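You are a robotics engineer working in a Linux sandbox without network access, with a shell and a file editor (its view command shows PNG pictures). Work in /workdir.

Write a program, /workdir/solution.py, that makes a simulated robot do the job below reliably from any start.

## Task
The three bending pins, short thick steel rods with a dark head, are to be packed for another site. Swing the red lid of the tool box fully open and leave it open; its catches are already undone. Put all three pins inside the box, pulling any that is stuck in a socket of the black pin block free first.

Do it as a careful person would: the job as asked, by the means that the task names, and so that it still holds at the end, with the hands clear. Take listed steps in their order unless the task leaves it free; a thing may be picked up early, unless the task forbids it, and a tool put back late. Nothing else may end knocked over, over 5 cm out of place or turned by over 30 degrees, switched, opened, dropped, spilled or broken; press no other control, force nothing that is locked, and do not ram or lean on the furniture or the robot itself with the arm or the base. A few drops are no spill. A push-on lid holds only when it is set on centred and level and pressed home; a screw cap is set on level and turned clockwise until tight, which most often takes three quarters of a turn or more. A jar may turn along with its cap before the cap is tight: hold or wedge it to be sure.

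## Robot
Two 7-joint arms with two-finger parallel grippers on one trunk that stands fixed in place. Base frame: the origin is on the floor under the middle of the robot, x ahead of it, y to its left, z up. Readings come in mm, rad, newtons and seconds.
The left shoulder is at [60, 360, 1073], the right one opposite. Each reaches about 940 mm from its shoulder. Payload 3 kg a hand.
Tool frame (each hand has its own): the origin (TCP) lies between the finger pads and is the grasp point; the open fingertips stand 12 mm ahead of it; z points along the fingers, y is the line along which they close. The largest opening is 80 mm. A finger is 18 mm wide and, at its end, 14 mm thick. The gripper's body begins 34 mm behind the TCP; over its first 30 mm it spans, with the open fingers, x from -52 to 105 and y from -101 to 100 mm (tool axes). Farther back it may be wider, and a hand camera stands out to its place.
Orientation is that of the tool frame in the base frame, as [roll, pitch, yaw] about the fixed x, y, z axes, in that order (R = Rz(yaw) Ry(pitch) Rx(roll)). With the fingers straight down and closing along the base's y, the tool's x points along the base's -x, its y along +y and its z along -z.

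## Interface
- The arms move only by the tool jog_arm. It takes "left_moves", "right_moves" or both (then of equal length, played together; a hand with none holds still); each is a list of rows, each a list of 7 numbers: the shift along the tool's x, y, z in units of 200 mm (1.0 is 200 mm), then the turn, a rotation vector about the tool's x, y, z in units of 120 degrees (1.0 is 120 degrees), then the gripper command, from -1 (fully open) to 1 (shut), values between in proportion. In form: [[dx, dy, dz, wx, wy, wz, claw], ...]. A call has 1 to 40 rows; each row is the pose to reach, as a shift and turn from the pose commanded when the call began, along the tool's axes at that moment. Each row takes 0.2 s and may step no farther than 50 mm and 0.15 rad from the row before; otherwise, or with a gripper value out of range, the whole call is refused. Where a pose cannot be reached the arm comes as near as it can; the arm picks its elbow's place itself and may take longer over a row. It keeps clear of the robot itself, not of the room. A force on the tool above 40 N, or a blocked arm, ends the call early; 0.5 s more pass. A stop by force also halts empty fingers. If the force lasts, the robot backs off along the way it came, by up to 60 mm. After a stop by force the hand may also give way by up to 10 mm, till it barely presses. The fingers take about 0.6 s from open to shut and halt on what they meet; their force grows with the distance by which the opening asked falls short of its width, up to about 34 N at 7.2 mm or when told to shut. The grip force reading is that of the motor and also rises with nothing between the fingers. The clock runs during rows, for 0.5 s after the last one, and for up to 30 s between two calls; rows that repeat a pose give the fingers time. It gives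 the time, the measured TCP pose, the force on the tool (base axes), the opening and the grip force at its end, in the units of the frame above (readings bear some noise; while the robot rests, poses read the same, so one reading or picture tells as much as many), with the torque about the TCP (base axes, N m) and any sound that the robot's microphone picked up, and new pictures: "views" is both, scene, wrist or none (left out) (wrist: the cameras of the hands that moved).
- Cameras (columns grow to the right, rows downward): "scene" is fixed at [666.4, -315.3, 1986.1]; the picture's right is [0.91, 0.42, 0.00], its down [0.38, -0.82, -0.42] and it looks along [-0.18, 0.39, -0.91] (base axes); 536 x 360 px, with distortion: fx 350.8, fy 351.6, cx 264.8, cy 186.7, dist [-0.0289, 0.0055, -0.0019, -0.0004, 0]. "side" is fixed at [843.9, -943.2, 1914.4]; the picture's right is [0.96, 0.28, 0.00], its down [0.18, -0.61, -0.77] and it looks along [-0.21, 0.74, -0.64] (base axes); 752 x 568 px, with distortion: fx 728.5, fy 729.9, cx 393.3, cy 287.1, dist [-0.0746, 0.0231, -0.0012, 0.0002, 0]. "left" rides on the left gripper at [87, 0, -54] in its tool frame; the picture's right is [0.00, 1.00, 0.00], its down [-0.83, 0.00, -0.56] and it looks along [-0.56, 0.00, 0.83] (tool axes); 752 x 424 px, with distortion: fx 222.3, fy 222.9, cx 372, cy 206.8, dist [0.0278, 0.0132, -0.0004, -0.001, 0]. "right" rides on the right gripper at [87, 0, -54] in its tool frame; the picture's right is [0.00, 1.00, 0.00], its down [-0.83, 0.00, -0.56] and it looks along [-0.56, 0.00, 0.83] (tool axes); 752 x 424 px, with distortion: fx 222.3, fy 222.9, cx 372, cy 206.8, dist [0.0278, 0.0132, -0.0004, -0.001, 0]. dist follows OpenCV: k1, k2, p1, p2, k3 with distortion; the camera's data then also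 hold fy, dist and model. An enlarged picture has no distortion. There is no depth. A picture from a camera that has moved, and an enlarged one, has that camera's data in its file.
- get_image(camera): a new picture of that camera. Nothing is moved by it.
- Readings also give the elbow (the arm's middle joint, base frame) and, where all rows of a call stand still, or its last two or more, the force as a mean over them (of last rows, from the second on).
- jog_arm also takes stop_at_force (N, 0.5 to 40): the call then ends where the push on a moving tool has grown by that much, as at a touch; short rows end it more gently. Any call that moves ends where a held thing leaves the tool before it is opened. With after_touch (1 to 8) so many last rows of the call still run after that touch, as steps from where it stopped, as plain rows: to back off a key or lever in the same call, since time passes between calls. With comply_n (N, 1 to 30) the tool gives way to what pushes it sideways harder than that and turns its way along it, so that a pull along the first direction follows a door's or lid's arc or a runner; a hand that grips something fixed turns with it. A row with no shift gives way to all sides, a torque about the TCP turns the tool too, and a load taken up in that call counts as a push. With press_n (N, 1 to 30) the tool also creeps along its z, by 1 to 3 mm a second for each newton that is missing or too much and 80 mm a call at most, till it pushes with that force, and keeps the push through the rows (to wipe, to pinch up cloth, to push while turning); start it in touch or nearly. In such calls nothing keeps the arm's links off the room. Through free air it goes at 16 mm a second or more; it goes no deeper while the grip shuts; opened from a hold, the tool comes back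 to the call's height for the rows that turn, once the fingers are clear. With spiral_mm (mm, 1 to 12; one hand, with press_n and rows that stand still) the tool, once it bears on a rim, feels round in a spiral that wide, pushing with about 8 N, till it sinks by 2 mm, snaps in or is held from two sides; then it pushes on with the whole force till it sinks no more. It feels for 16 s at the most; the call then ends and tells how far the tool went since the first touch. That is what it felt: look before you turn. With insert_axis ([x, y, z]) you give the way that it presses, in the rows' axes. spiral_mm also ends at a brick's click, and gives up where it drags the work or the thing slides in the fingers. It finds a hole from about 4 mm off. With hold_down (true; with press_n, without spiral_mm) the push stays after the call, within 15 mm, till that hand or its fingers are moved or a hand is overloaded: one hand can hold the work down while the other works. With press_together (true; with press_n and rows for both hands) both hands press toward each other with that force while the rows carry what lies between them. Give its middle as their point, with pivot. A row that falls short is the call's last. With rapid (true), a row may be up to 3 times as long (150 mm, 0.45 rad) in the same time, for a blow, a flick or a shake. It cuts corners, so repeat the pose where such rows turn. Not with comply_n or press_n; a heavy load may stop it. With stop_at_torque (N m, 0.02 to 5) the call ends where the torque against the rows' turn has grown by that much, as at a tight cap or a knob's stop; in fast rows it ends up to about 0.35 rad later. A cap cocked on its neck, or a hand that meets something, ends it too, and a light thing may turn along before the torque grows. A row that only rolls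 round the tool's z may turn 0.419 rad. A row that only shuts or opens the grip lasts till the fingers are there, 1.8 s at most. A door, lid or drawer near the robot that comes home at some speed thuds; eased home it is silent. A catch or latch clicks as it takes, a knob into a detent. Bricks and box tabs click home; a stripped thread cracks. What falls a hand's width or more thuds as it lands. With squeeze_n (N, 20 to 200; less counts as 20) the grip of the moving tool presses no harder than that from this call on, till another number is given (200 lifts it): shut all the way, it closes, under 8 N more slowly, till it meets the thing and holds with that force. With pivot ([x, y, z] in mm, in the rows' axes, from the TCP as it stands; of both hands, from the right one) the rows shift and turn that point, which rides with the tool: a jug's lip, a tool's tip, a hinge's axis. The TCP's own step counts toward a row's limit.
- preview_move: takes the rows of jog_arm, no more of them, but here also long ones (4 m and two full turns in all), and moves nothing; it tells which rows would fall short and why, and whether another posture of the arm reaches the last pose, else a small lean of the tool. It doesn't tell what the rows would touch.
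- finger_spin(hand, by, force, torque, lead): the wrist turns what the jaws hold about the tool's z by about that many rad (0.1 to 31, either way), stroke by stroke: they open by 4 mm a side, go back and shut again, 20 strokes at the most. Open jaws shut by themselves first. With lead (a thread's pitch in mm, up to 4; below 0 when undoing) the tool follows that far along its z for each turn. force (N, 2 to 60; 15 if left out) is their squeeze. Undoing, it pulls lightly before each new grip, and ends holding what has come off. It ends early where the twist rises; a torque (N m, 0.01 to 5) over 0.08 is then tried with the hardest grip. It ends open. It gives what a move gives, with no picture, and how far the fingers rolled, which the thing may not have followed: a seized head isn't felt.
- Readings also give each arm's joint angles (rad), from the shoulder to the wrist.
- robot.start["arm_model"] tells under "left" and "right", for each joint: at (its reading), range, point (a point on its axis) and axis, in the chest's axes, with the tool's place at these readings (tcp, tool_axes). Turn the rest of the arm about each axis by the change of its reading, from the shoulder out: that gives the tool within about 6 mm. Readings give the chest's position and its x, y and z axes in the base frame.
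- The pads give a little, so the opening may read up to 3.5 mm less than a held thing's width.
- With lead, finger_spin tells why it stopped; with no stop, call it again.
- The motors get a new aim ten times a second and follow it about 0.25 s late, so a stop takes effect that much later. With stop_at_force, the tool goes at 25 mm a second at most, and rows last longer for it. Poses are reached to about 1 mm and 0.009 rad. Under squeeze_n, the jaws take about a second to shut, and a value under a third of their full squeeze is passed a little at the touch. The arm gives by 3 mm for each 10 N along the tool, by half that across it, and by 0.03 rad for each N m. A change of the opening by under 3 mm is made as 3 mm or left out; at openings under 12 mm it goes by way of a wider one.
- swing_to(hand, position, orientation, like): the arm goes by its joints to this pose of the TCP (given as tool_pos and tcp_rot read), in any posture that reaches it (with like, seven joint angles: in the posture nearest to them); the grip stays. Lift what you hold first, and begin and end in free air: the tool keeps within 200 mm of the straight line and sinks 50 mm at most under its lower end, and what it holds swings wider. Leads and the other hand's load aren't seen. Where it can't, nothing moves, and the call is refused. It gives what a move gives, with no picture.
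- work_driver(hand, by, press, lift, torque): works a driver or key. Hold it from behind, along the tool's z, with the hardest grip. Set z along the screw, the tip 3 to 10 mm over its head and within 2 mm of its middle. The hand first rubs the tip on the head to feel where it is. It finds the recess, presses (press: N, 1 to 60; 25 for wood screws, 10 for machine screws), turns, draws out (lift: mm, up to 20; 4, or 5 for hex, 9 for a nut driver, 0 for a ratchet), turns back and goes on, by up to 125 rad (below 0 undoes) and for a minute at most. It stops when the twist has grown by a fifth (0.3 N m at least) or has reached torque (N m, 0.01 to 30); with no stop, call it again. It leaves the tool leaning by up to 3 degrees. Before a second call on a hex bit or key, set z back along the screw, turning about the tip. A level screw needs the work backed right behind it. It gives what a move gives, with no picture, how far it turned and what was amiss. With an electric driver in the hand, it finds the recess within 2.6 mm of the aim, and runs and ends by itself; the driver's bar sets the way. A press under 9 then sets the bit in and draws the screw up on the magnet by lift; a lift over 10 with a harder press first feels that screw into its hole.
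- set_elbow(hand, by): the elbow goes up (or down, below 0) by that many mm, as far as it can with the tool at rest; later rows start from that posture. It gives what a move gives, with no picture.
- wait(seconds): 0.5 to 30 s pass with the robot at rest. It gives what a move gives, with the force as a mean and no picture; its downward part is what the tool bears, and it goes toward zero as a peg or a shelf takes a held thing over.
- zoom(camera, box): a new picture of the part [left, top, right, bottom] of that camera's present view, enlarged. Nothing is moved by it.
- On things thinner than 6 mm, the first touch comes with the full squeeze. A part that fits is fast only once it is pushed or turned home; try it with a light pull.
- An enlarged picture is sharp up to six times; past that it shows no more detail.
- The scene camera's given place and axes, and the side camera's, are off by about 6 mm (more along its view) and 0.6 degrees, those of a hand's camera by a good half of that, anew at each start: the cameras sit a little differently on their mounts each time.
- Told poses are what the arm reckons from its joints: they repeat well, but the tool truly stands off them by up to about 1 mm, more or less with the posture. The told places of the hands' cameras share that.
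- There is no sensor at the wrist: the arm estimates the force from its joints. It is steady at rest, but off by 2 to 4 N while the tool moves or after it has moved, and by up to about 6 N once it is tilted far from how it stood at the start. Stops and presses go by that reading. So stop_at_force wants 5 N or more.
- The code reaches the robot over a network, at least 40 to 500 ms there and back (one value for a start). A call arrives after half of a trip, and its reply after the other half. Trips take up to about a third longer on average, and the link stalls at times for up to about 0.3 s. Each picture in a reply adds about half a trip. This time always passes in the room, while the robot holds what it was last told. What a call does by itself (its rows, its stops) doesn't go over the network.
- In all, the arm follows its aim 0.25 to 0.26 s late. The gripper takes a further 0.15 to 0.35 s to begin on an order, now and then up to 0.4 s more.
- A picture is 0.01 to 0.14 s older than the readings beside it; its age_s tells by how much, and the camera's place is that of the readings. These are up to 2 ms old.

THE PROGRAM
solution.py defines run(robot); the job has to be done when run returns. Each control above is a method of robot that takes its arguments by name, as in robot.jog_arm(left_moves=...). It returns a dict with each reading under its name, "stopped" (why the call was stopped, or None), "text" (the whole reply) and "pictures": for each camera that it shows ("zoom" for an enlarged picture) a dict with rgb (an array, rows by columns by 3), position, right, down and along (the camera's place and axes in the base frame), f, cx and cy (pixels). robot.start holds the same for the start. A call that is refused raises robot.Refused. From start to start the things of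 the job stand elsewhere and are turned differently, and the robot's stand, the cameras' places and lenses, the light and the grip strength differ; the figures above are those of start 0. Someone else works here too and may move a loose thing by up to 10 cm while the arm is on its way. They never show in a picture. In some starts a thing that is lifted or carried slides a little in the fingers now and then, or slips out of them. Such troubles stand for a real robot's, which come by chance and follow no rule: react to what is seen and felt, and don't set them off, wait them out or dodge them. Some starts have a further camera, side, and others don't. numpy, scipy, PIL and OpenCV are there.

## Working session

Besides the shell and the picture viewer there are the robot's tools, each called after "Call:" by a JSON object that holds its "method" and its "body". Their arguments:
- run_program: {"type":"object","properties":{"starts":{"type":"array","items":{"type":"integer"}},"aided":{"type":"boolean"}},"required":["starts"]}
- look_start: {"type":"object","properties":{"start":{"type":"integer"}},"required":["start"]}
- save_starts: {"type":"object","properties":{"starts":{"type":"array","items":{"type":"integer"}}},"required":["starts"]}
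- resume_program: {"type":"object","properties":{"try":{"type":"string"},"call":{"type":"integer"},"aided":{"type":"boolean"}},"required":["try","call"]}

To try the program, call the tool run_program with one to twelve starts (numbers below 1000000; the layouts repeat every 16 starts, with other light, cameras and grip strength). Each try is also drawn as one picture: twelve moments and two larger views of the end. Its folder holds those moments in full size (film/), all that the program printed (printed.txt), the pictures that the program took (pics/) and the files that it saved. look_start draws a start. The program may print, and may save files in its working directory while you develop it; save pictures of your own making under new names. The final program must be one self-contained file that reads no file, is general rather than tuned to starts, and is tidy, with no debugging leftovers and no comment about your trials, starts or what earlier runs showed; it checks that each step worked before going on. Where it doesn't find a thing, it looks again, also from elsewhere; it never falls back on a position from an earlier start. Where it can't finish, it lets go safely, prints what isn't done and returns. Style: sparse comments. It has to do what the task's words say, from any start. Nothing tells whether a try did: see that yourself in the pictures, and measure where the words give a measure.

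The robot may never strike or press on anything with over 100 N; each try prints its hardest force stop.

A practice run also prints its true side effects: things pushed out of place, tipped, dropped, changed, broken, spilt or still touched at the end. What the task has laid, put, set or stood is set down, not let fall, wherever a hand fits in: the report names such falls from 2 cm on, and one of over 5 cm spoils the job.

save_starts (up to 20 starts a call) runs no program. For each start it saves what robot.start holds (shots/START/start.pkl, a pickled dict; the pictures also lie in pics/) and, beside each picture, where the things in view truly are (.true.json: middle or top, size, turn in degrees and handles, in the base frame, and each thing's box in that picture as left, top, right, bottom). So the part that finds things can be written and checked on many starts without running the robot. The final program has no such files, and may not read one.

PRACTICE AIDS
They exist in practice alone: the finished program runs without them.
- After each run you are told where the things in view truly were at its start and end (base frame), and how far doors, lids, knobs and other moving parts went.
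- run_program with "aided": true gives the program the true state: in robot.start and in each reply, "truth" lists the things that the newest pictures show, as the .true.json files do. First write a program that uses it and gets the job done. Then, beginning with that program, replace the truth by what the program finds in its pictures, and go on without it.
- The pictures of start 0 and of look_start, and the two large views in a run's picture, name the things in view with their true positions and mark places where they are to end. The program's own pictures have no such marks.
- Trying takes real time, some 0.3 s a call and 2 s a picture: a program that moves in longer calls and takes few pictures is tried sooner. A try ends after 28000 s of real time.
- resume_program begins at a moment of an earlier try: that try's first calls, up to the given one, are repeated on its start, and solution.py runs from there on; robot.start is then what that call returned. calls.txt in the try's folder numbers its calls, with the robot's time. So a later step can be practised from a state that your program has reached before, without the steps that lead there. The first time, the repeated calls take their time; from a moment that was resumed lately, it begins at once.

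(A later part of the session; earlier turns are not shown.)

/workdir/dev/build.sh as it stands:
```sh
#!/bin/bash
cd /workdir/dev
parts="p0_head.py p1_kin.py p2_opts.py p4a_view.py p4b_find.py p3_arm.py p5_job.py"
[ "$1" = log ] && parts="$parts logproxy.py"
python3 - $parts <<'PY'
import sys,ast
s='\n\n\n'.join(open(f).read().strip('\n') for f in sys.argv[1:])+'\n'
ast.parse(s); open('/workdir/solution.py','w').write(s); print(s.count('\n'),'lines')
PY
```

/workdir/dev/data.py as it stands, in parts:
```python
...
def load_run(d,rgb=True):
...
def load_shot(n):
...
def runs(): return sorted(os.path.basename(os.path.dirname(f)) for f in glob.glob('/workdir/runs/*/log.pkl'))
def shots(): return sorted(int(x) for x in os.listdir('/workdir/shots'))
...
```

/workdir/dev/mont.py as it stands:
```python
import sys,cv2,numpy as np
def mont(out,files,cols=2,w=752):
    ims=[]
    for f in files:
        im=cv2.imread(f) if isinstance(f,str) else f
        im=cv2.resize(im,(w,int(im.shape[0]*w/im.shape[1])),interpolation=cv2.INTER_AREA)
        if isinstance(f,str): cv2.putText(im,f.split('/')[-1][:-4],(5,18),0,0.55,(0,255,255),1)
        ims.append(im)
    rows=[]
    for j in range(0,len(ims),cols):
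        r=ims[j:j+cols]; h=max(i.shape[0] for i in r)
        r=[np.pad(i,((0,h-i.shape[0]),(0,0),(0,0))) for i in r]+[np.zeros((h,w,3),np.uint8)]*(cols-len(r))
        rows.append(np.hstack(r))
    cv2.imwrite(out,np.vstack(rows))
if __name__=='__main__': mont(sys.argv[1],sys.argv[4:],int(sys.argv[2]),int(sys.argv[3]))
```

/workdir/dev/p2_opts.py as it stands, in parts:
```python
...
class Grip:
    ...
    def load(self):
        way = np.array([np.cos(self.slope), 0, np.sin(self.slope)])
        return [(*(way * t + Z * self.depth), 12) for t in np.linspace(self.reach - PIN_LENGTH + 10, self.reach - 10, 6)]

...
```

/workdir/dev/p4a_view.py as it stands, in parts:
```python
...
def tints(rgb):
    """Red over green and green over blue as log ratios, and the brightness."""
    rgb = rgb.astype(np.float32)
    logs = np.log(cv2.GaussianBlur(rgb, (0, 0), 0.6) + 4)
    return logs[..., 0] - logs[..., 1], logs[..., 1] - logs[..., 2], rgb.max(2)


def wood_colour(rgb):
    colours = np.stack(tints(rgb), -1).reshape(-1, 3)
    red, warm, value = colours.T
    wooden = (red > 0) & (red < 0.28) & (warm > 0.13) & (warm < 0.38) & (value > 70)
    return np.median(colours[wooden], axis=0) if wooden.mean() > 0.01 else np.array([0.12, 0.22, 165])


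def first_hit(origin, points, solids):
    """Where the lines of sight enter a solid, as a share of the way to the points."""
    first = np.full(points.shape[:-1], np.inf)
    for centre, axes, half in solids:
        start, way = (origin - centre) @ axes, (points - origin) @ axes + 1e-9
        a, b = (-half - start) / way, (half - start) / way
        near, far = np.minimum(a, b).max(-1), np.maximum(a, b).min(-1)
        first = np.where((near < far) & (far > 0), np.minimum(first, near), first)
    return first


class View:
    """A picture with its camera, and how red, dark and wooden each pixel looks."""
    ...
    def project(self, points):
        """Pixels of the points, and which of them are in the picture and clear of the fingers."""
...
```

View /workdir/t1.png

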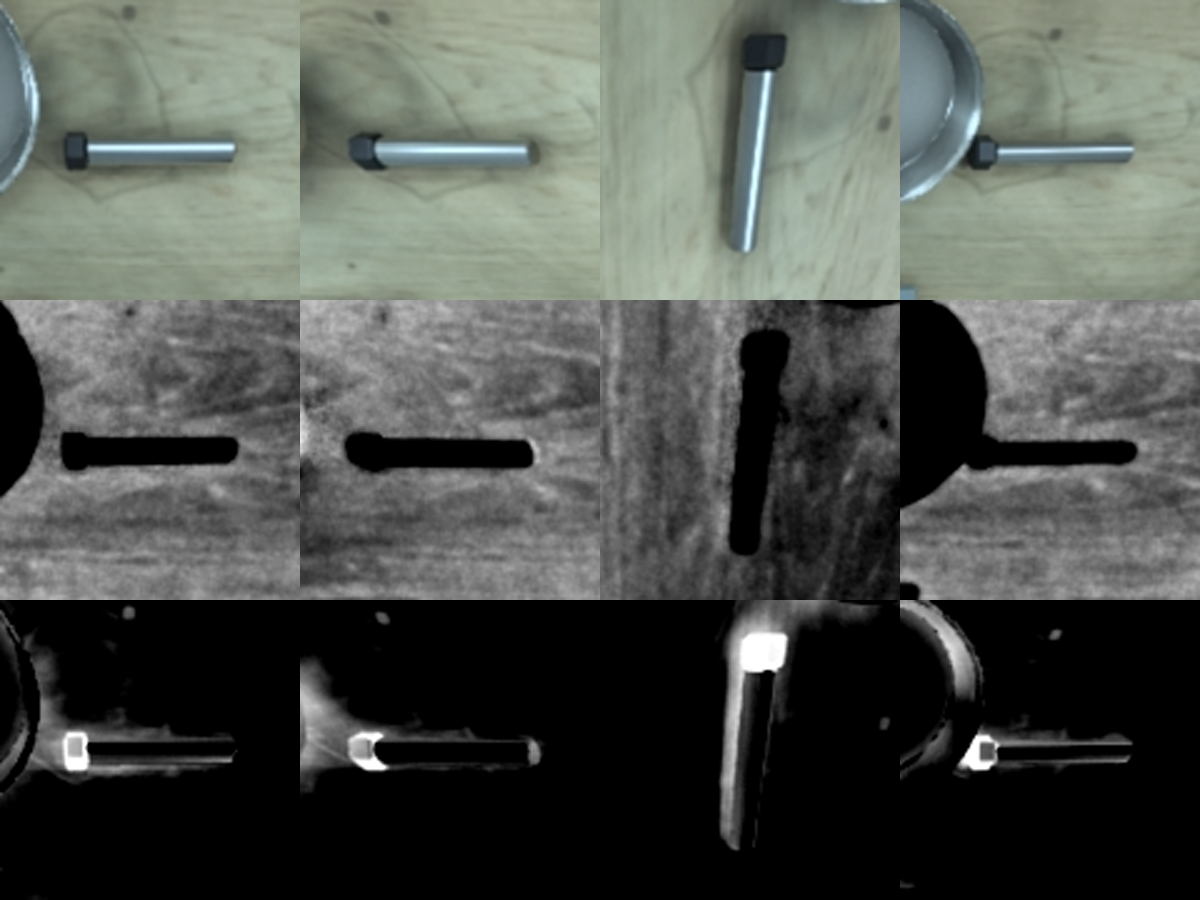

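```bash
cd /workdir/dev && cat > t_col2.py <<'EOF'
exec(open('/workdir/dev/common.py').read())
rows=[]
def first(r):
    d='/workdir/runs/'+r; rep=pickle.load(open(d+'/log.pkl','rb'))['log'][0][3]; out=[]
    for cam in('left','right'):
        p=dict(rep['pictures'][cam]); p['rgb']=cv2.imread(f'{d}/pics/000_{cam}.png')[:,:,::-1].copy(); out.append((r[-3:],cam,p))
    return out
P=[(str(n),e['cam'],e['pic']) for n in shots() for e in load_shot(n) if e['cam'] in('left','right')]
for r in runs():
    if r>='009': P+=first(r)
pickle.dump(P,open('firsts.pkl','wb'))
print(len(P))
EOF
python3 t_col2.py; cat > t_col3.py <<'EOF'
exec(open('/workdir/dev/common.py').read())
P=pickle.load(open('firsts.pkl','rb'))
R=[]
for n,cam,p in P:
    v=View(p,np.array([0.12,.22,165])); T=np.stack(tints(p['rgb']),-1)
    x,y=np.meshgrid(np.arange(480,680,8.),np.arange(-260,-140,8.)); u,s=v.project(np.stack([x,y,0*x+900],-1)); u=u[s].round().astype(int)
    w=np.median(T[u[:,1],u[:,0]],0)
    f=np.median(np.vstack([T[385:415,130:160].reshape(-1,3),T[385:415,590:620].reshape(-1,3)]),0)
    R.append([*w,*wood_colour(p['rgb']),*f])
R=np.array(R)
print('true  ',np.percentile(R[:,:3],[0,5,50,95,100],axis=0).T)
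print('est-true',np.percentile(R[:,3:6]-R[:,:3],[0,5,50,95,100],axis=0).T)
print('true-finger',np.percentile(R[:,:3]-R[:,6:],[0,5,50,95,100],axis=0).T)
bad=np.argsort(-np.abs(R[:,4]-R[:,1]))[:10]
for i in bad: print(P[i][:2],R[i])
cv2.imwrite('/workdir/t1.png',np.vstack([np.hstack([cv2.resize(P[i][2]['rgb'][:,:,::-1],None,fx=.6,fy=.6) for i in row]) for row in (bad[:3],bad[3:6])]))
EOF
python3 t_col3.py
```

```text
196
true   [[ -0.07   0.08   0.12   0.19   1.01]
 [  0.08   0.17   0.21   0.25   0.3 ]
 [133.   151.75 172.   199.25 255.  ]]
est-true [[ -0.88  -0.01   0.01   0.01   0.19]
 [ -0.01  -0.     0.01   0.02   0.15]
 [-38.   -32.   -22.   -10.    -1.  ]]
true-finger [[  0.01   0.08   0.11   0.14   1.  ]
 [  0.05   0.18   0.2    0.22   0.22]
 [-40.   -15.25  16.    39.25  52.  ]]
('137', 'left') [  0.94   0.09 182.     0.16   0.24 157.     0.05   0.03 150.  ]
('219', 'left') [  0.85   0.08 171.     0.09   0.22 144.     0.     0.02 146.  ]
('11', 'left') [  0.92   0.14 215.     0.17   0.27 177.     0.04   0.05 225.  ]
('111', 'left') [  0.92   0.1  164.     0.15   0.22 142.     0.05   0.01 160.  ]
('223', 'left') [  0.96   0.1  164.     0.12   0.22 140.     0.01   0.   139.  ]
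('239', 'left') [  1.01   0.13 182.     0.13   0.24 154.     0.01   0.03 188.  ]
('239', 'right') [ -0.07   0.11 166.     0.12   0.22 165.    -0.2   -0.09 206.  ]
('127', 'left') [  0.5    0.13 183.     0.08   0.2  155.    -0.05  -0.01 183.  ]
('225', 'left') [  0.22   0.2  184.     0.13   0.25 162.     0.01   0.03 187.  ]
('8', 'right') [  0.01   0.2  255.     0.1    0.22 241.    -0.01   0.01 235.  ]
```

View /workdir/t1.png

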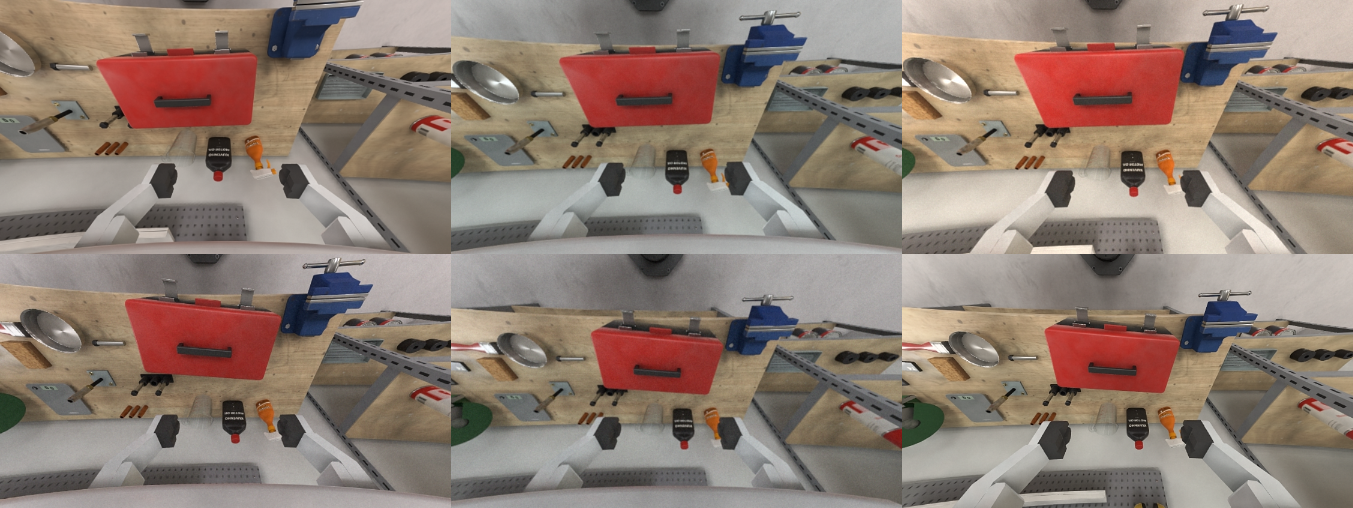

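View /workdir/runs/012_start239/pics/000_right.png

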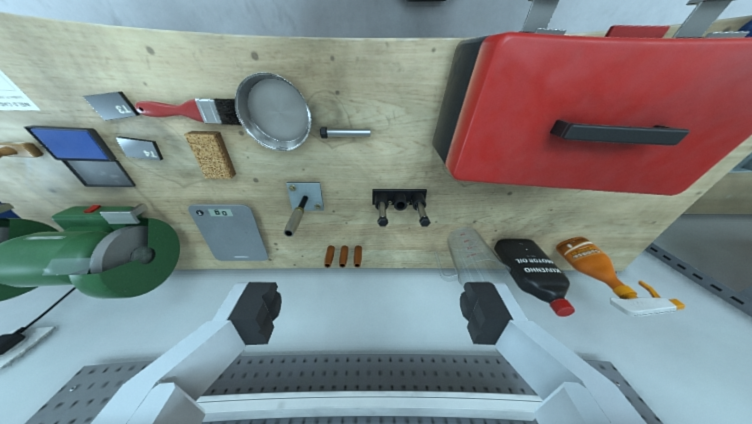

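```bash
cd /workdir/dev && cat > t_col4.py <<'EOF'
exec(open('/workdir/dev/common.py').read())
P=pickle.load(open('firsts.pkl','rb'))
F=[]
for n,cam,p in P:
    T=np.stack(tints(p['rgb']),-1)
    F.append(np.median(np.vstack([T[385:415,130:160].reshape(-1,3),T[385:415,590:620].reshape(-1,3)]),0))
F=np.array(F)
for k in range(3):
    o=np.argsort(F[:,k]); print([(P[i][0]+P[i][1][0],round(float(F[i,k]),2)) for i in [*o[:6],*o[-6:]]])
for r in('012_start239','012_start259'):
  for e in load_run(r):
    if e['cam']=='right' and e['opening']>70:
        T=np.stack(tints(e['pic']['rgb']),-1)
        print(r,e['i'],np.median(np.vstack([T[385:415,130:160].reshape(-1,3),T[385:415,590:620].reshape(-1,3)]),0),np.median(T.reshape(-1,3),0),e['pic']['rgb'].reshape(-1,3).mean(0))
EOF
python3 t_col4.py
```

```text
[('239r', -0.2), ('229r', -0.07), ('9l', -0.06), ('217l', -0.05), ('209r', -0.05), ('248r', -0.05), ('107l', 0.07), ('234l', 0.07), ('230r', 0.07), ('259r', 0.09), ('13l', 0.09), ('220r', 0.1)]
[('239r', -0.09), ('224l', -0.05), ('247r', -0.04), ('229r', -0.04), ('134l', -0.03), ('10r', -0.03), ('116r', 0.05), ('222l', 0.05), ('259r', 0.06), ('3r', 0.06), ('13l', 0.07), ('220r', 0.1)]
[('248r', 119.0), ('217l', 121.0), ('10r', 124.0), ('217r', 124.0), ('224l', 125.0), ('102l', 126.0), ('124l', 202.0), ('239r', 206.0), ('129l', 212.0), ('128r', 214.0), ('11l', 225.0), ('8r', 235.0)]
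012_start239 0 [ -0.2   -0.09 206.  ] [ -0.15  -0.03 154.  ] [128.51 134.85 135.11]
012_start239 8 [ -0.18  -0.09 210.  ] [ -0.09   0.03 150.  ] [126.21 130.49 126.48]
012_start239 10 [ -0.17  -0.08 224.  ] [ -0.07  -0.02 170.  ] [148.66 135.87 134.71]
012_start239 13 [ -0.2   -0.09 236.  ] [ -0.16  -0.06 154.  ] [128.11 142.23 143.76]
012_start239 22 [ -0.19  -0.09 226.  ] [ -0.15  -0.01 153.  ] [125.06 142.46 141.32]
012_start239 66 [ -0.19  -0.09 208.  ] [ -0.11   0.03 142.  ] [114.56 118.11 115.23]
012_start239 69 [ -0.19  -0.08 207.  ] [ -0.1   -0.02 128.  ] [103.16 100.02  98.44]
012_start239 72 [ -0.2   -0.09 217.  ] [ -0.16  -0.07 137.  ] [111.7  124.83 127.  ]
012_start239 80 [ -0.19  -0.09 232.  ] [ -0.15  -0.01 157.  ] [126.99 143.02 142.34]
012_start239 110 [ -0.2   -0.09 182.  ] [ -0.16  -0.06 133.  ] [105.84 113.32 116.27]
012_start239 113 [ -0.19  -0.09 210.  ] [ -0.11   0.03 142.  ] [114.51 118.07 115.21]
012_start239 115 [ -0.19  -0.08 197.  ] [ -0.1   -0.02 121.  ] [97.66 94.76 93.25]
012_start239 118 [ -0.2   -0.09 237.  ] [ -0.16  -0.07 150.  ] [122.58 136.88 139.19]
012_start239 125 [ -0.19  -0.09 229.  ] [ -0.15  -0.01 157.  ] [127.18 143.16 142.45]
012_start259 0 [  0.09   0.06 150.  ] [  0.1    0.07 163.  ] [150.39 127.52 114.45]
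012_start259 8 [  0.1    0.07 141.  ] [  0.17   0.2  150.  ] [134.55 111.74  93.5 ]
012_start259 10 [  0.13   0.07 152.  ] [  0.18   0.13 168.  ] [155.29 116.18  98.61]
```

Call:
{"method": "save_starts", "body": {"starts": [1000,1001,1002,1003,1004,1005,1006,1007,1008,1009,1010,1011,1012,1013,1014,1015,1016,1017,1018,1019]}}

```text
shots/1000: start.pkl, pics/000_scene.true.json, pics/000_right.true.json, pics/000_left.true.json, pics/000_side.true.json
shots/1001: start.pkl, pics/000_scene.true.json, pics/000_right.true.json, pics/000_left.true.json, pics/000_side.true.json
shots/1002: start.pkl, pics/000_scene.true.json, pics/000_right.true.json, pics/000_left.true.json, pics/000_side.true.json
shots/1003: start.pkl, pics/000_scene.true.json, pics/000_right.true.json, pics/000_left.true.json, pics/000_side.true.json
shots/1004: start.pkl, pics/000_scene.true.json, pics/000_right.true.json, pics/000_left.true.json, pics/000_side.true.json
shots/1005: start.pkl, pics/000_scene.true.json, pics/000_right.true.json, pics/000_left.true.json, pics/000_side.true.json
shots/1006: start.pkl, pics/000_scene.true.json, pics/000_right.true.json, pics/000_left.true.json, pics/000_side.true.json
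shots/1007: start.pkl, pics/000_scene.true.json, pics/000_right.true.json, pics/000_left.true.json, pics/000_side.true.json
shots/1008: start.pkl, pics/000_scene.true.json, pics/000_right.true.json, pics/000_left.true.json, pics/000_side.true.json
shots/1009: start.pkl, pics/000_scene.true.json, pics/000_right.true.json, pics/000_left.true.json, pics/000_side.true.json
shots/1010: start.pkl, pics/000_scene.true.json, pics/000_right.true.json, pics/000_left.true.json, pics/000_side.true.json
shots/1011: start.pkl, pics/000_scene.true.json, pics/000_right.true.json, pics/000_left.true.json, pics/000_side.true.json
shots/1012: start.pkl, pics/000_scene.true.json, pics/000_right.true.json, pics/000_left.true.json, pics/000_side.true.json
shots/1013: start.pkl, pics/000_scene.true.json, pics/000_right.true.json, pics/000_left.true.json, pics/000_side.true.json
shots/1014: start.pkl, pics/000_scene.true.json, pics/000_right.true.json, pics/000_left.true.json, pics/000_side.true.json
shots/1015: start.pkl, pics/000_scene.true.json, pics/000_right.true.json, pics/000_left.true.json, pics/000_side.true.json
shots/1016: start.pkl, pics/000_scene.true.json, pics/000_right.true.json, pics/000_left.true.json, pics/000_side.true.json
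shots/1017: start.pkl, pics/000_scene.true.json, pics/000_right.true.json, pics/000_left.true.json, pics/000_side.true.json
shots/1018: start.pkl, pics/000_scene.true.json, pics/000_right.true.json, pics/000_left.true.json, pics/000_side.true.json
shots/1019: start.pkl, pics/000_scene.true.json, pics/000_right.true.json, pics/000_left.true.json, pics/000_side.true.json
```

Call:
{"method": "save_starts", "body": {"starts": [1020,1021,1022,1023,1024,1025,1026,1027,1028,1029,1030,1031,1032,1033,1034,1035,1036,1037,1038,1039]}}

```text
shots/1020: start.pkl, pics/000_scene.true.json, pics/000_right.true.json, pics/000_left.true.json, pics/000_side.true.json
shots/1021: start.pkl, pics/000_scene.true.json, pics/000_right.true.json, pics/000_left.true.json, pics/000_side.true.json
shots/1022: start.pkl, pics/000_scene.true.json, pics/000_right.true.json, pics/000_left.true.json, pics/000_side.true.json
shots/1023: start.pkl, pics/000_scene.true.json, pics/000_right.true.json, pics/000_left.true.json, pics/000_side.true.json
shots/1024: start.pkl, pics/000_scene.true.json, pics/000_right.true.json, pics/000_left.true.json, pics/000_side.true.json
shots/1025: start.pkl, pics/000_scene.true.json, pics/000_right.true.json, pics/000_left.true.json, pics/000_side.true.json
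shots/1026: start.pkl, pics/000_scene.true.json, pics/000_right.true.json, pics/000_left.true.json, pics/000_side.true.json
shots/1027: start.pkl, pics/000_scene.true.json, pics/000_right.true.json, pics/000_left.true.json, pics/000_side.true.json
shots/1028: start.pkl, pics/000_scene.true.json, pics/000_right.true.json, pics/000_left.true.json, pics/000_side.true.json
shots/1029: start.pkl, pics/000_scene.true.json, pics/000_right.true.json, pics/000_left.true.json, pics/000_side.true.json
shots/1030: start.pkl, pics/000_scene.true.json, pics/000_right.true.json, pics/000_left.true.json, pics/000_side.true.json
shots/1031: start.pkl, pics/000_scene.true.json, pics/000_right.true.json, pics/000_left.true.json, pics/000_side.true.json
shots/1032: start.pkl, pics/000_scene.true.json, pics/000_right.true.json, pics/000_left.true.json, pics/000_side.true.json
shots/1033: start.pkl, pics/000_scene.true.json, pics/000_right.true.json, pics/000_left.true.json, pics/000_side.true.json
shots/1034: start.pkl, pics/000_scene.true.json, pics/000_right.true.json, pics/000_left.true.json, pics/000_side.true.json
shots/1035: start.pkl, pics/000_scene.true.json, pics/000_right.true.json, pics/000_left.true.json, pics/000_side.true.json
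shots/1036: start.pkl, pics/000_scene.true.json, pics/000_right.true.json, pics/000_left.true.json, pics/000_side.true.json
shots/1037: start.pkl, pics/000_scene.true.json, pics/000_right.true.json, pics/000_left.true.json, pics/000_side.true.json
shots/1038: start.pkl, pics/000_scene.true.json, pics/000_right.true.json, pics/000_left.true.json, pics/000_side.true.json
shots/1039: start.pkl, pics/000_scene.true.json, pics/000_right.true.json, pics/000_left.true.json, pics/000_side.true.json
```

Call:
{"method": "save_starts", "body": {"starts": [1040,1041,1042,1043,1044,1045,1046,1047,1048,1049,1050,1051,1052,1053,1054,1055,1056,1057,1058,1059]}}

```text
shots/1040: start.pkl, pics/000_scene.true.json, pics/000_right.true.json, pics/000_left.true.json, pics/000_side.true.json
shots/1041: start.pkl, pics/000_scene.true.json, pics/000_right.true.json, pics/000_left.true.json, pics/000_side.true.json
shots/1042: start.pkl, pics/000_scene.true.json, pics/000_right.true.json, pics/000_left.true.json, pics/000_side.true.json
shots/1043: start.pkl, pics/000_scene.true.json, pics/000_right.true.json, pics/000_left.true.json, pics/000_side.true.json
shots/1044: start.pkl, pics/000_scene.true.json, pics/000_right.true.json, pics/000_left.true.json, pics/000_side.true.json
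shots/1045: start.pkl, pics/000_scene.true.json, pics/000_right.true.json, pics/000_left.true.json, pics/000_side.true.json
shots/1046: start.pkl, pics/000_scene.true.json, pics/000_right.true.json, pics/000_left.true.json, pics/000_side.true.json
shots/1047: start.pkl, pics/000_scene.true.json, pics/000_right.true.json, pics/000_left.true.json, pics/000_side.true.json
shots/1048: start.pkl, pics/000_scene.true.json, pics/000_right.true.json, pics/000_left.true.json, pics/000_side.true.json
shots/1049: start.pkl, pics/000_scene.true.json, pics/000_right.true.json, pics/000_left.true.json, pics/000_side.true.json
shots/1050: start.pkl, pics/000_scene.true.json, pics/000_right.true.json, pics/000_left.true.json, pics/000_side.true.json
shots/1051: start.pkl, pics/000_scene.true.json, pics/000_right.true.json, pics/000_left.true.json, pics/000_side.true.json
shots/1052: start.pkl, pics/000_scene.true.json, pics/000_right.true.json, pics/000_left.true.json, pics/000_side.true.json
shots/1053: start.pkl, pics/000_scene.true.json, pics/000_right.true.json, pics/000_left.true.json, pics/000_side.true.json
shots/1054: start.pkl, pics/000_scene.true.json, pics/000_right.true.json, pics/000_left.true.json, pics/000_side.true.json
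shots/1055: start.pkl, pics/000_scene.true.json, pics/000_right.true.json, pics/000_left.true.json, pics/000_side.true.json
shots/1056: start.pkl, pics/000_scene.true.json, pics/000_right.true.json, pics/000_left.true.json, pics/000_side.true.json
shots/1057: start.pkl, pics/000_scene.true.json, pics/000_right.true.json, pics/000_left.true.json, pics/000_side.true.json
shots/1058: start.pkl, pics/000_scene.true.json, pics/000_right.true.json, pics/000_left.true.json, pics/000_side.true.json
shots/1059: start.pkl, pics/000_scene.true.json, pics/000_right.true.json, pics/000_left.true.json, pics/000_side.true.json
```

Call:
{"method": "save_starts", "body": {"starts": [1060,1061,1062,1063,1064,1065,1066,1067,1068,1069,1070,1071,1072,1073,1074,1075,1076,1077,1078,1079]}}

```text
shots/1060: start.pkl, pics/000_scene.true.json, pics/000_right.true.json, pics/000_left.true.json, pics/000_side.true.json
shots/1061: start.pkl, pics/000_scene.true.json, pics/000_right.true.json, pics/000_left.true.json, pics/000_side.true.json
shots/1062: start.pkl, pics/000_scene.true.json, pics/000_right.true.json, pics/000_left.true.json, pics/000_side.true.json
shots/1063: start.pkl, pics/000_scene.true.json, pics/000_right.true.json, pics/000_left.true.json, pics/000_side.true.json
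shots/1064: start.pkl, pics/000_scene.true.json, pics/000_right.true.json, pics/000_left.true.json, pics/000_side.true.json
shots/1065: start.pkl, pics/000_scene.true.json, pics/000_right.true.json, pics/000_left.true.json, pics/000_side.true.json
shots/1066: start.pkl, pics/000_scene.true.json, pics/000_right.true.json, pics/000_left.true.json, pics/000_side.true.json
shots/1067: start.pkl, pics/000_scene.true.json, pics/000_right.true.json, pics/000_left.true.json, pics/000_side.true.json
shots/1068: start.pkl, pics/000_scene.true.json, pics/000_right.true.json, pics/000_left.true.json, pics/000_side.true.json
shots/1069: start.pkl, pics/000_scene.true.json, pics/000_right.true.json, pics/000_left.true.json, pics/000_side.true.json
shots/1070: start.pkl, pics/000_scene.true.json, pics/000_right.true.json, pics/000_left.true.json, pics/000_side.true.json
shots/1071: start.pkl, pics/000_scene.true.json, pics/000_right.true.json, pics/000_left.true.json, pics/000_side.true.json
shots/1072: start.pkl, pics/000_scene.true.json, pics/000_right.true.json, pics/000_left.true.json, pics/000_side.true.json
shots/1073: start.pkl, pics/000_scene.true.json, pics/000_right.true.json, pics/000_left.true.json, pics/000_side.true.json
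shots/1074: start.pkl, pics/000_scene.true.json, pics/000_right.true.json, pics/000_left.true.json, pics/000_side.true.json
shots/1075: start.pkl, pics/000_scene.true.json, pics/000_right.true.json, pics/000_left.true.json, pics/000_side.true.json
shots/1076: start.pkl, pics/000_scene.true.json, pics/000_right.true.json, pics/000_left.true.json, pics/000_side.true.json
shots/1077: start.pkl, pics/000_scene.true.json, pics/000_right.true.json, pics/000_left.true.json, pics/000_side.true.json
shots/1078: start.pkl, pics/000_scene.true.json, pics/000_right.true.json, pics/000_left.true.json, pics/000_side.true.json
shots/1079: start.pkl, pics/000_scene.true.json, pics/000_right.true.json, pics/000_left.true.json, pics/000_side.true.json
```

Call:
{"method": "save_starts", "body": {"starts": [1080,1081,1082,1083,1084,1085,1086,1087,1088,1089,1090,1091,1092,1093,1094,1095,1096,1097,1098,1099]}}

```text
shots/1080: start.pkl, pics/000_scene.true.json, pics/000_right.true.json, pics/000_left.true.json, pics/000_side.true.json
shots/1081: start.pkl, pics/000_scene.true.json, pics/000_right.true.json, pics/000_left.true.json, pics/000_side.true.json
shots/1082: start.pkl, pics/000_scene.true.json, pics/000_right.true.json, pics/000_left.true.json, pics/000_side.true.json
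shots/1083: start.pkl, pics/000_scene.true.json, pics/000_right.true.json, pics/000_left.true.json, pics/000_side.true.json
shots/1084: start.pkl, pics/000_scene.true.json, pics/000_right.true.json, pics/000_left.true.json, pics/000_side.true.json
shots/1085: start.pkl, pics/000_scene.true.json, pics/000_right.true.json, pics/000_left.true.json, pics/000_side.true.json
shots/1086: start.pkl, pics/000_scene.true.json, pics/000_right.true.json, pics/000_left.true.json, pics/000_side.true.json
shots/1087: start.pkl, pics/000_scene.true.json, pics/000_right.true.json, pics/000_left.true.json, pics/000_side.true.json
shots/1088: start.pkl, pics/000_scene.true.json, pics/000_right.true.json, pics/000_left.true.json, pics/000_side.true.json
shots/1089: start.pkl, pics/000_scene.true.json, pics/000_right.true.json, pics/000_left.true.json, pics/000_side.true.json
shots/1090: start.pkl, pics/000_scene.true.json, pics/000_right.true.json, pics/000_left.true.json, pics/000_side.true.json
shots/1091: start.pkl, pics/000_scene.true.json, pics/000_right.true.json, pics/000_left.true.json, pics/000_side.true.json
shots/1092: start.pkl, pics/000_scene.true.json, pics/000_right.true.json, pics/000_left.true.json, pics/000_side.true.json
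shots/1093: start.pkl, pics/000_scene.true.json, pics/000_right.true.json, pics/000_left.true.json, pics/000_side.true.json
shots/1094: start.pkl, pics/000_scene.true.json, pics/000_right.true.json, pics/000_left.true.json, pics/000_side.true.json
shots/1095: start.pkl, pics/000_scene.true.json, pics/000_right.true.json, pics/000_left.true.json, pics/000_side.true.json
shots/1096: start.pkl, pics/000_scene.true.json, pics/000_right.true.json, pics/000_left.true.json, pics/000_side.true.json
shots/1097: start.pkl, pics/000_scene.true.json, pics/000_right.true.json, pics/000_left.true.json, pics/000_side.true.json
shots/1098: start.pkl, pics/000_scene.true.json, pics/000_right.true.json, pics/000_left.true.json, pics/000_side.true.json
shots/1099: start.pkl, pics/000_scene.true.json, pics/000_right.true.json, pics/000_left.true.json, pics/000_side.true.json
```

```bash
cd /workdir/dev && python3 - <<'EOF'
s=open('p4a_view.py').read()
a=s.index('def wood_colour'); b=s.index('def first_hit')
s=s[:a]+'''def wood_colour(rgb):
    """Tints and brightness of the bench, which is a little warmer than the greys whatever the colour cast."""
    colours = np.stack(tints(rgb), -1).reshape(-1, 3)
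    colours = colours[colours[:, 2] > 0.45 * np.median(colours[:, 2])]
    grey = np.median(colours[colours[:, 1] < np.percentile(colours[:, 1], 45)], axis=0)
    red, warm, _ = (colours - grey).T
    wooden = (red > 0) & (red < 0.28) & (warm > 0.13) & (warm < 0.38)
    return np.median(colours[wooden], axis=0) if wooden.mean() > 0.01 else grey + [0.11, 0.22, 0]


'''+s[b:]
open('p4a_view.py','w').write(s)
EOF
python3 t_col2.py; cat > t_col5.py <<'EOF'
exec(open('/workdir/dev/common.py').read())
P=pickle.load(open('firsts.pkl','rb'))
def old(rgb):
    colours = np.stack(tints(rgb), -1).reshape(-1, 3); red, warm, value = colours.T
    wooden = (red > 0) & (red < 0.28) & (warm > 0.13) & (warm < 0.38) & (value > 70)
    return np.median(colours[wooden], axis=0) if wooden.mean() > 0.01 else np.array([0.12, 0.22, 165])
R=[]
for n,cam,p in P:
    rgb=p['rgb']; T=np.stack(tints(rgb),-1)
    f=np.median(np.vstack([T[385:415,130:160].reshape(-1,3),T[385:415,590:620].reshape(-1,3)]),0)
    g=rgb.astype(np.float32).mean(2); hp=g-cv2.GaussianBlur(g,(0,0),1.5)
    noise=np.median(np.abs(hp[290:330,330:420]))*1.48/np.median(g[290:330,330:420])
    gr=np.hypot(*np.gradient(g))[275:350,225:290]; sharp=np.percentile(gr,99)/(np.percentile(g[275:350,225:290],85)-np.percentile(g[275:350,225:290],10))
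    w=wood_colour(rgb)
    R.append([*w,*(w-old(rgb)),*(w-f),(rgb.max(2)>=254).mean(),noise,sharp])
R=np.array(R)
for k,name in enumerate('red warm val dred dwarm dval fred fwarm fval sat noise sharp'.split()):
    o=np.argsort(R[:,k]); print(name,f'{np.median(R[:,k]):.3g}|',*[f"{P[i][0]}{P[i][1][0]}:{R[i,k]:.2g}" for i in [*o[:5],*o[-5:]]])
EOF
python3 t_col5.py
```

```text
396
red 0.125| 239r:-0.07 229r:0.032 1092l:0.063 1037r:0.063 1070r:0.064 7r:0.19 1006l:0.2 230r:0.2 220r:0.2 259r:0.2
warm 0.222| 239r:0.12 247r:0.16 229r:0.17 1043r:0.17 1050l:0.17 235l:0.27 116r:0.28 1097l:0.28 1056l:0.29 220r:0.3
val 151| 1057l:87 106l:1.2e+02 1085l:1.2e+02 217l:1.2e+02 1092l:1.2e+02 128r:1.9e+02 15r:2e+02 1056l:2e+02 1013l:2.2e+02 8r:2.4e+02
dred 0.000708| 239r:-0.19 229r:-0.0038 1043r:-0.0035 247r:-0.0035 224l:-0.0032 259r:0.0047 116r:0.0047 230r:0.0055 1056l:0.0065 220r:0.0084
dwarm 0.000736| 239r:-0.1 229r:-0.0051 1070r:-0.0037 1043r:-0.0037 1032r:-0.0036 7r:0.0051 116r:0.0053 1056l:0.0069 230r:0.0081 220r:0.012
dval 0| 239r:-13 1057l:-4 15r:-2 263r:-1 104r:-1 1037r:3 1043r:3 247r:3 220r:6 1056l:7
fred 0.121| 120l:0.088 126l:0.09 12l:0.09 219l:0.092 1067l:0.093 1064l:0.14 132r:0.14 104r:0.14 111r:0.14 1021r:0.14
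fwarm 0.213| 12l:0.19 232l:0.19 1000r:0.19 1081l:0.19 247l:0.19 1007l:0.23 1085l:0.23 1095l:0.23 1064l:0.23 1057l:0.23
fval -6.75| 1044l:-55 239r:-54 1084l:-51 1078l:-50 129l:-50 1047l:23 101r:24 212r:24 1051l:26 1033r:49
sat 0.000742| 262l:0 247l:0 216r:0 2r:0 217l:0 1046r:0.038 1056l:0.054 1013l:0.072 15r:0.083 8r:0.39
noise 0.00816| 8r:0.003 1046r:0.003 1028r:0.0032 130r:0.0032 1033r:0.0032 1069l:0.021 231l:0.022 1021l:0.026 1054l:0.027 1085l:0.028
sharp 0.471| 1r:0.3 105r:0.31 1058r:0.32 1084r:0.32 1096l:0.32 1090l:0.65 8l:0.65 1098l:0.65 239l:0.69 210l:0.7
```

```bash
cd /workdir/dev && ./build.sh log
```

```text
1555 lines
```

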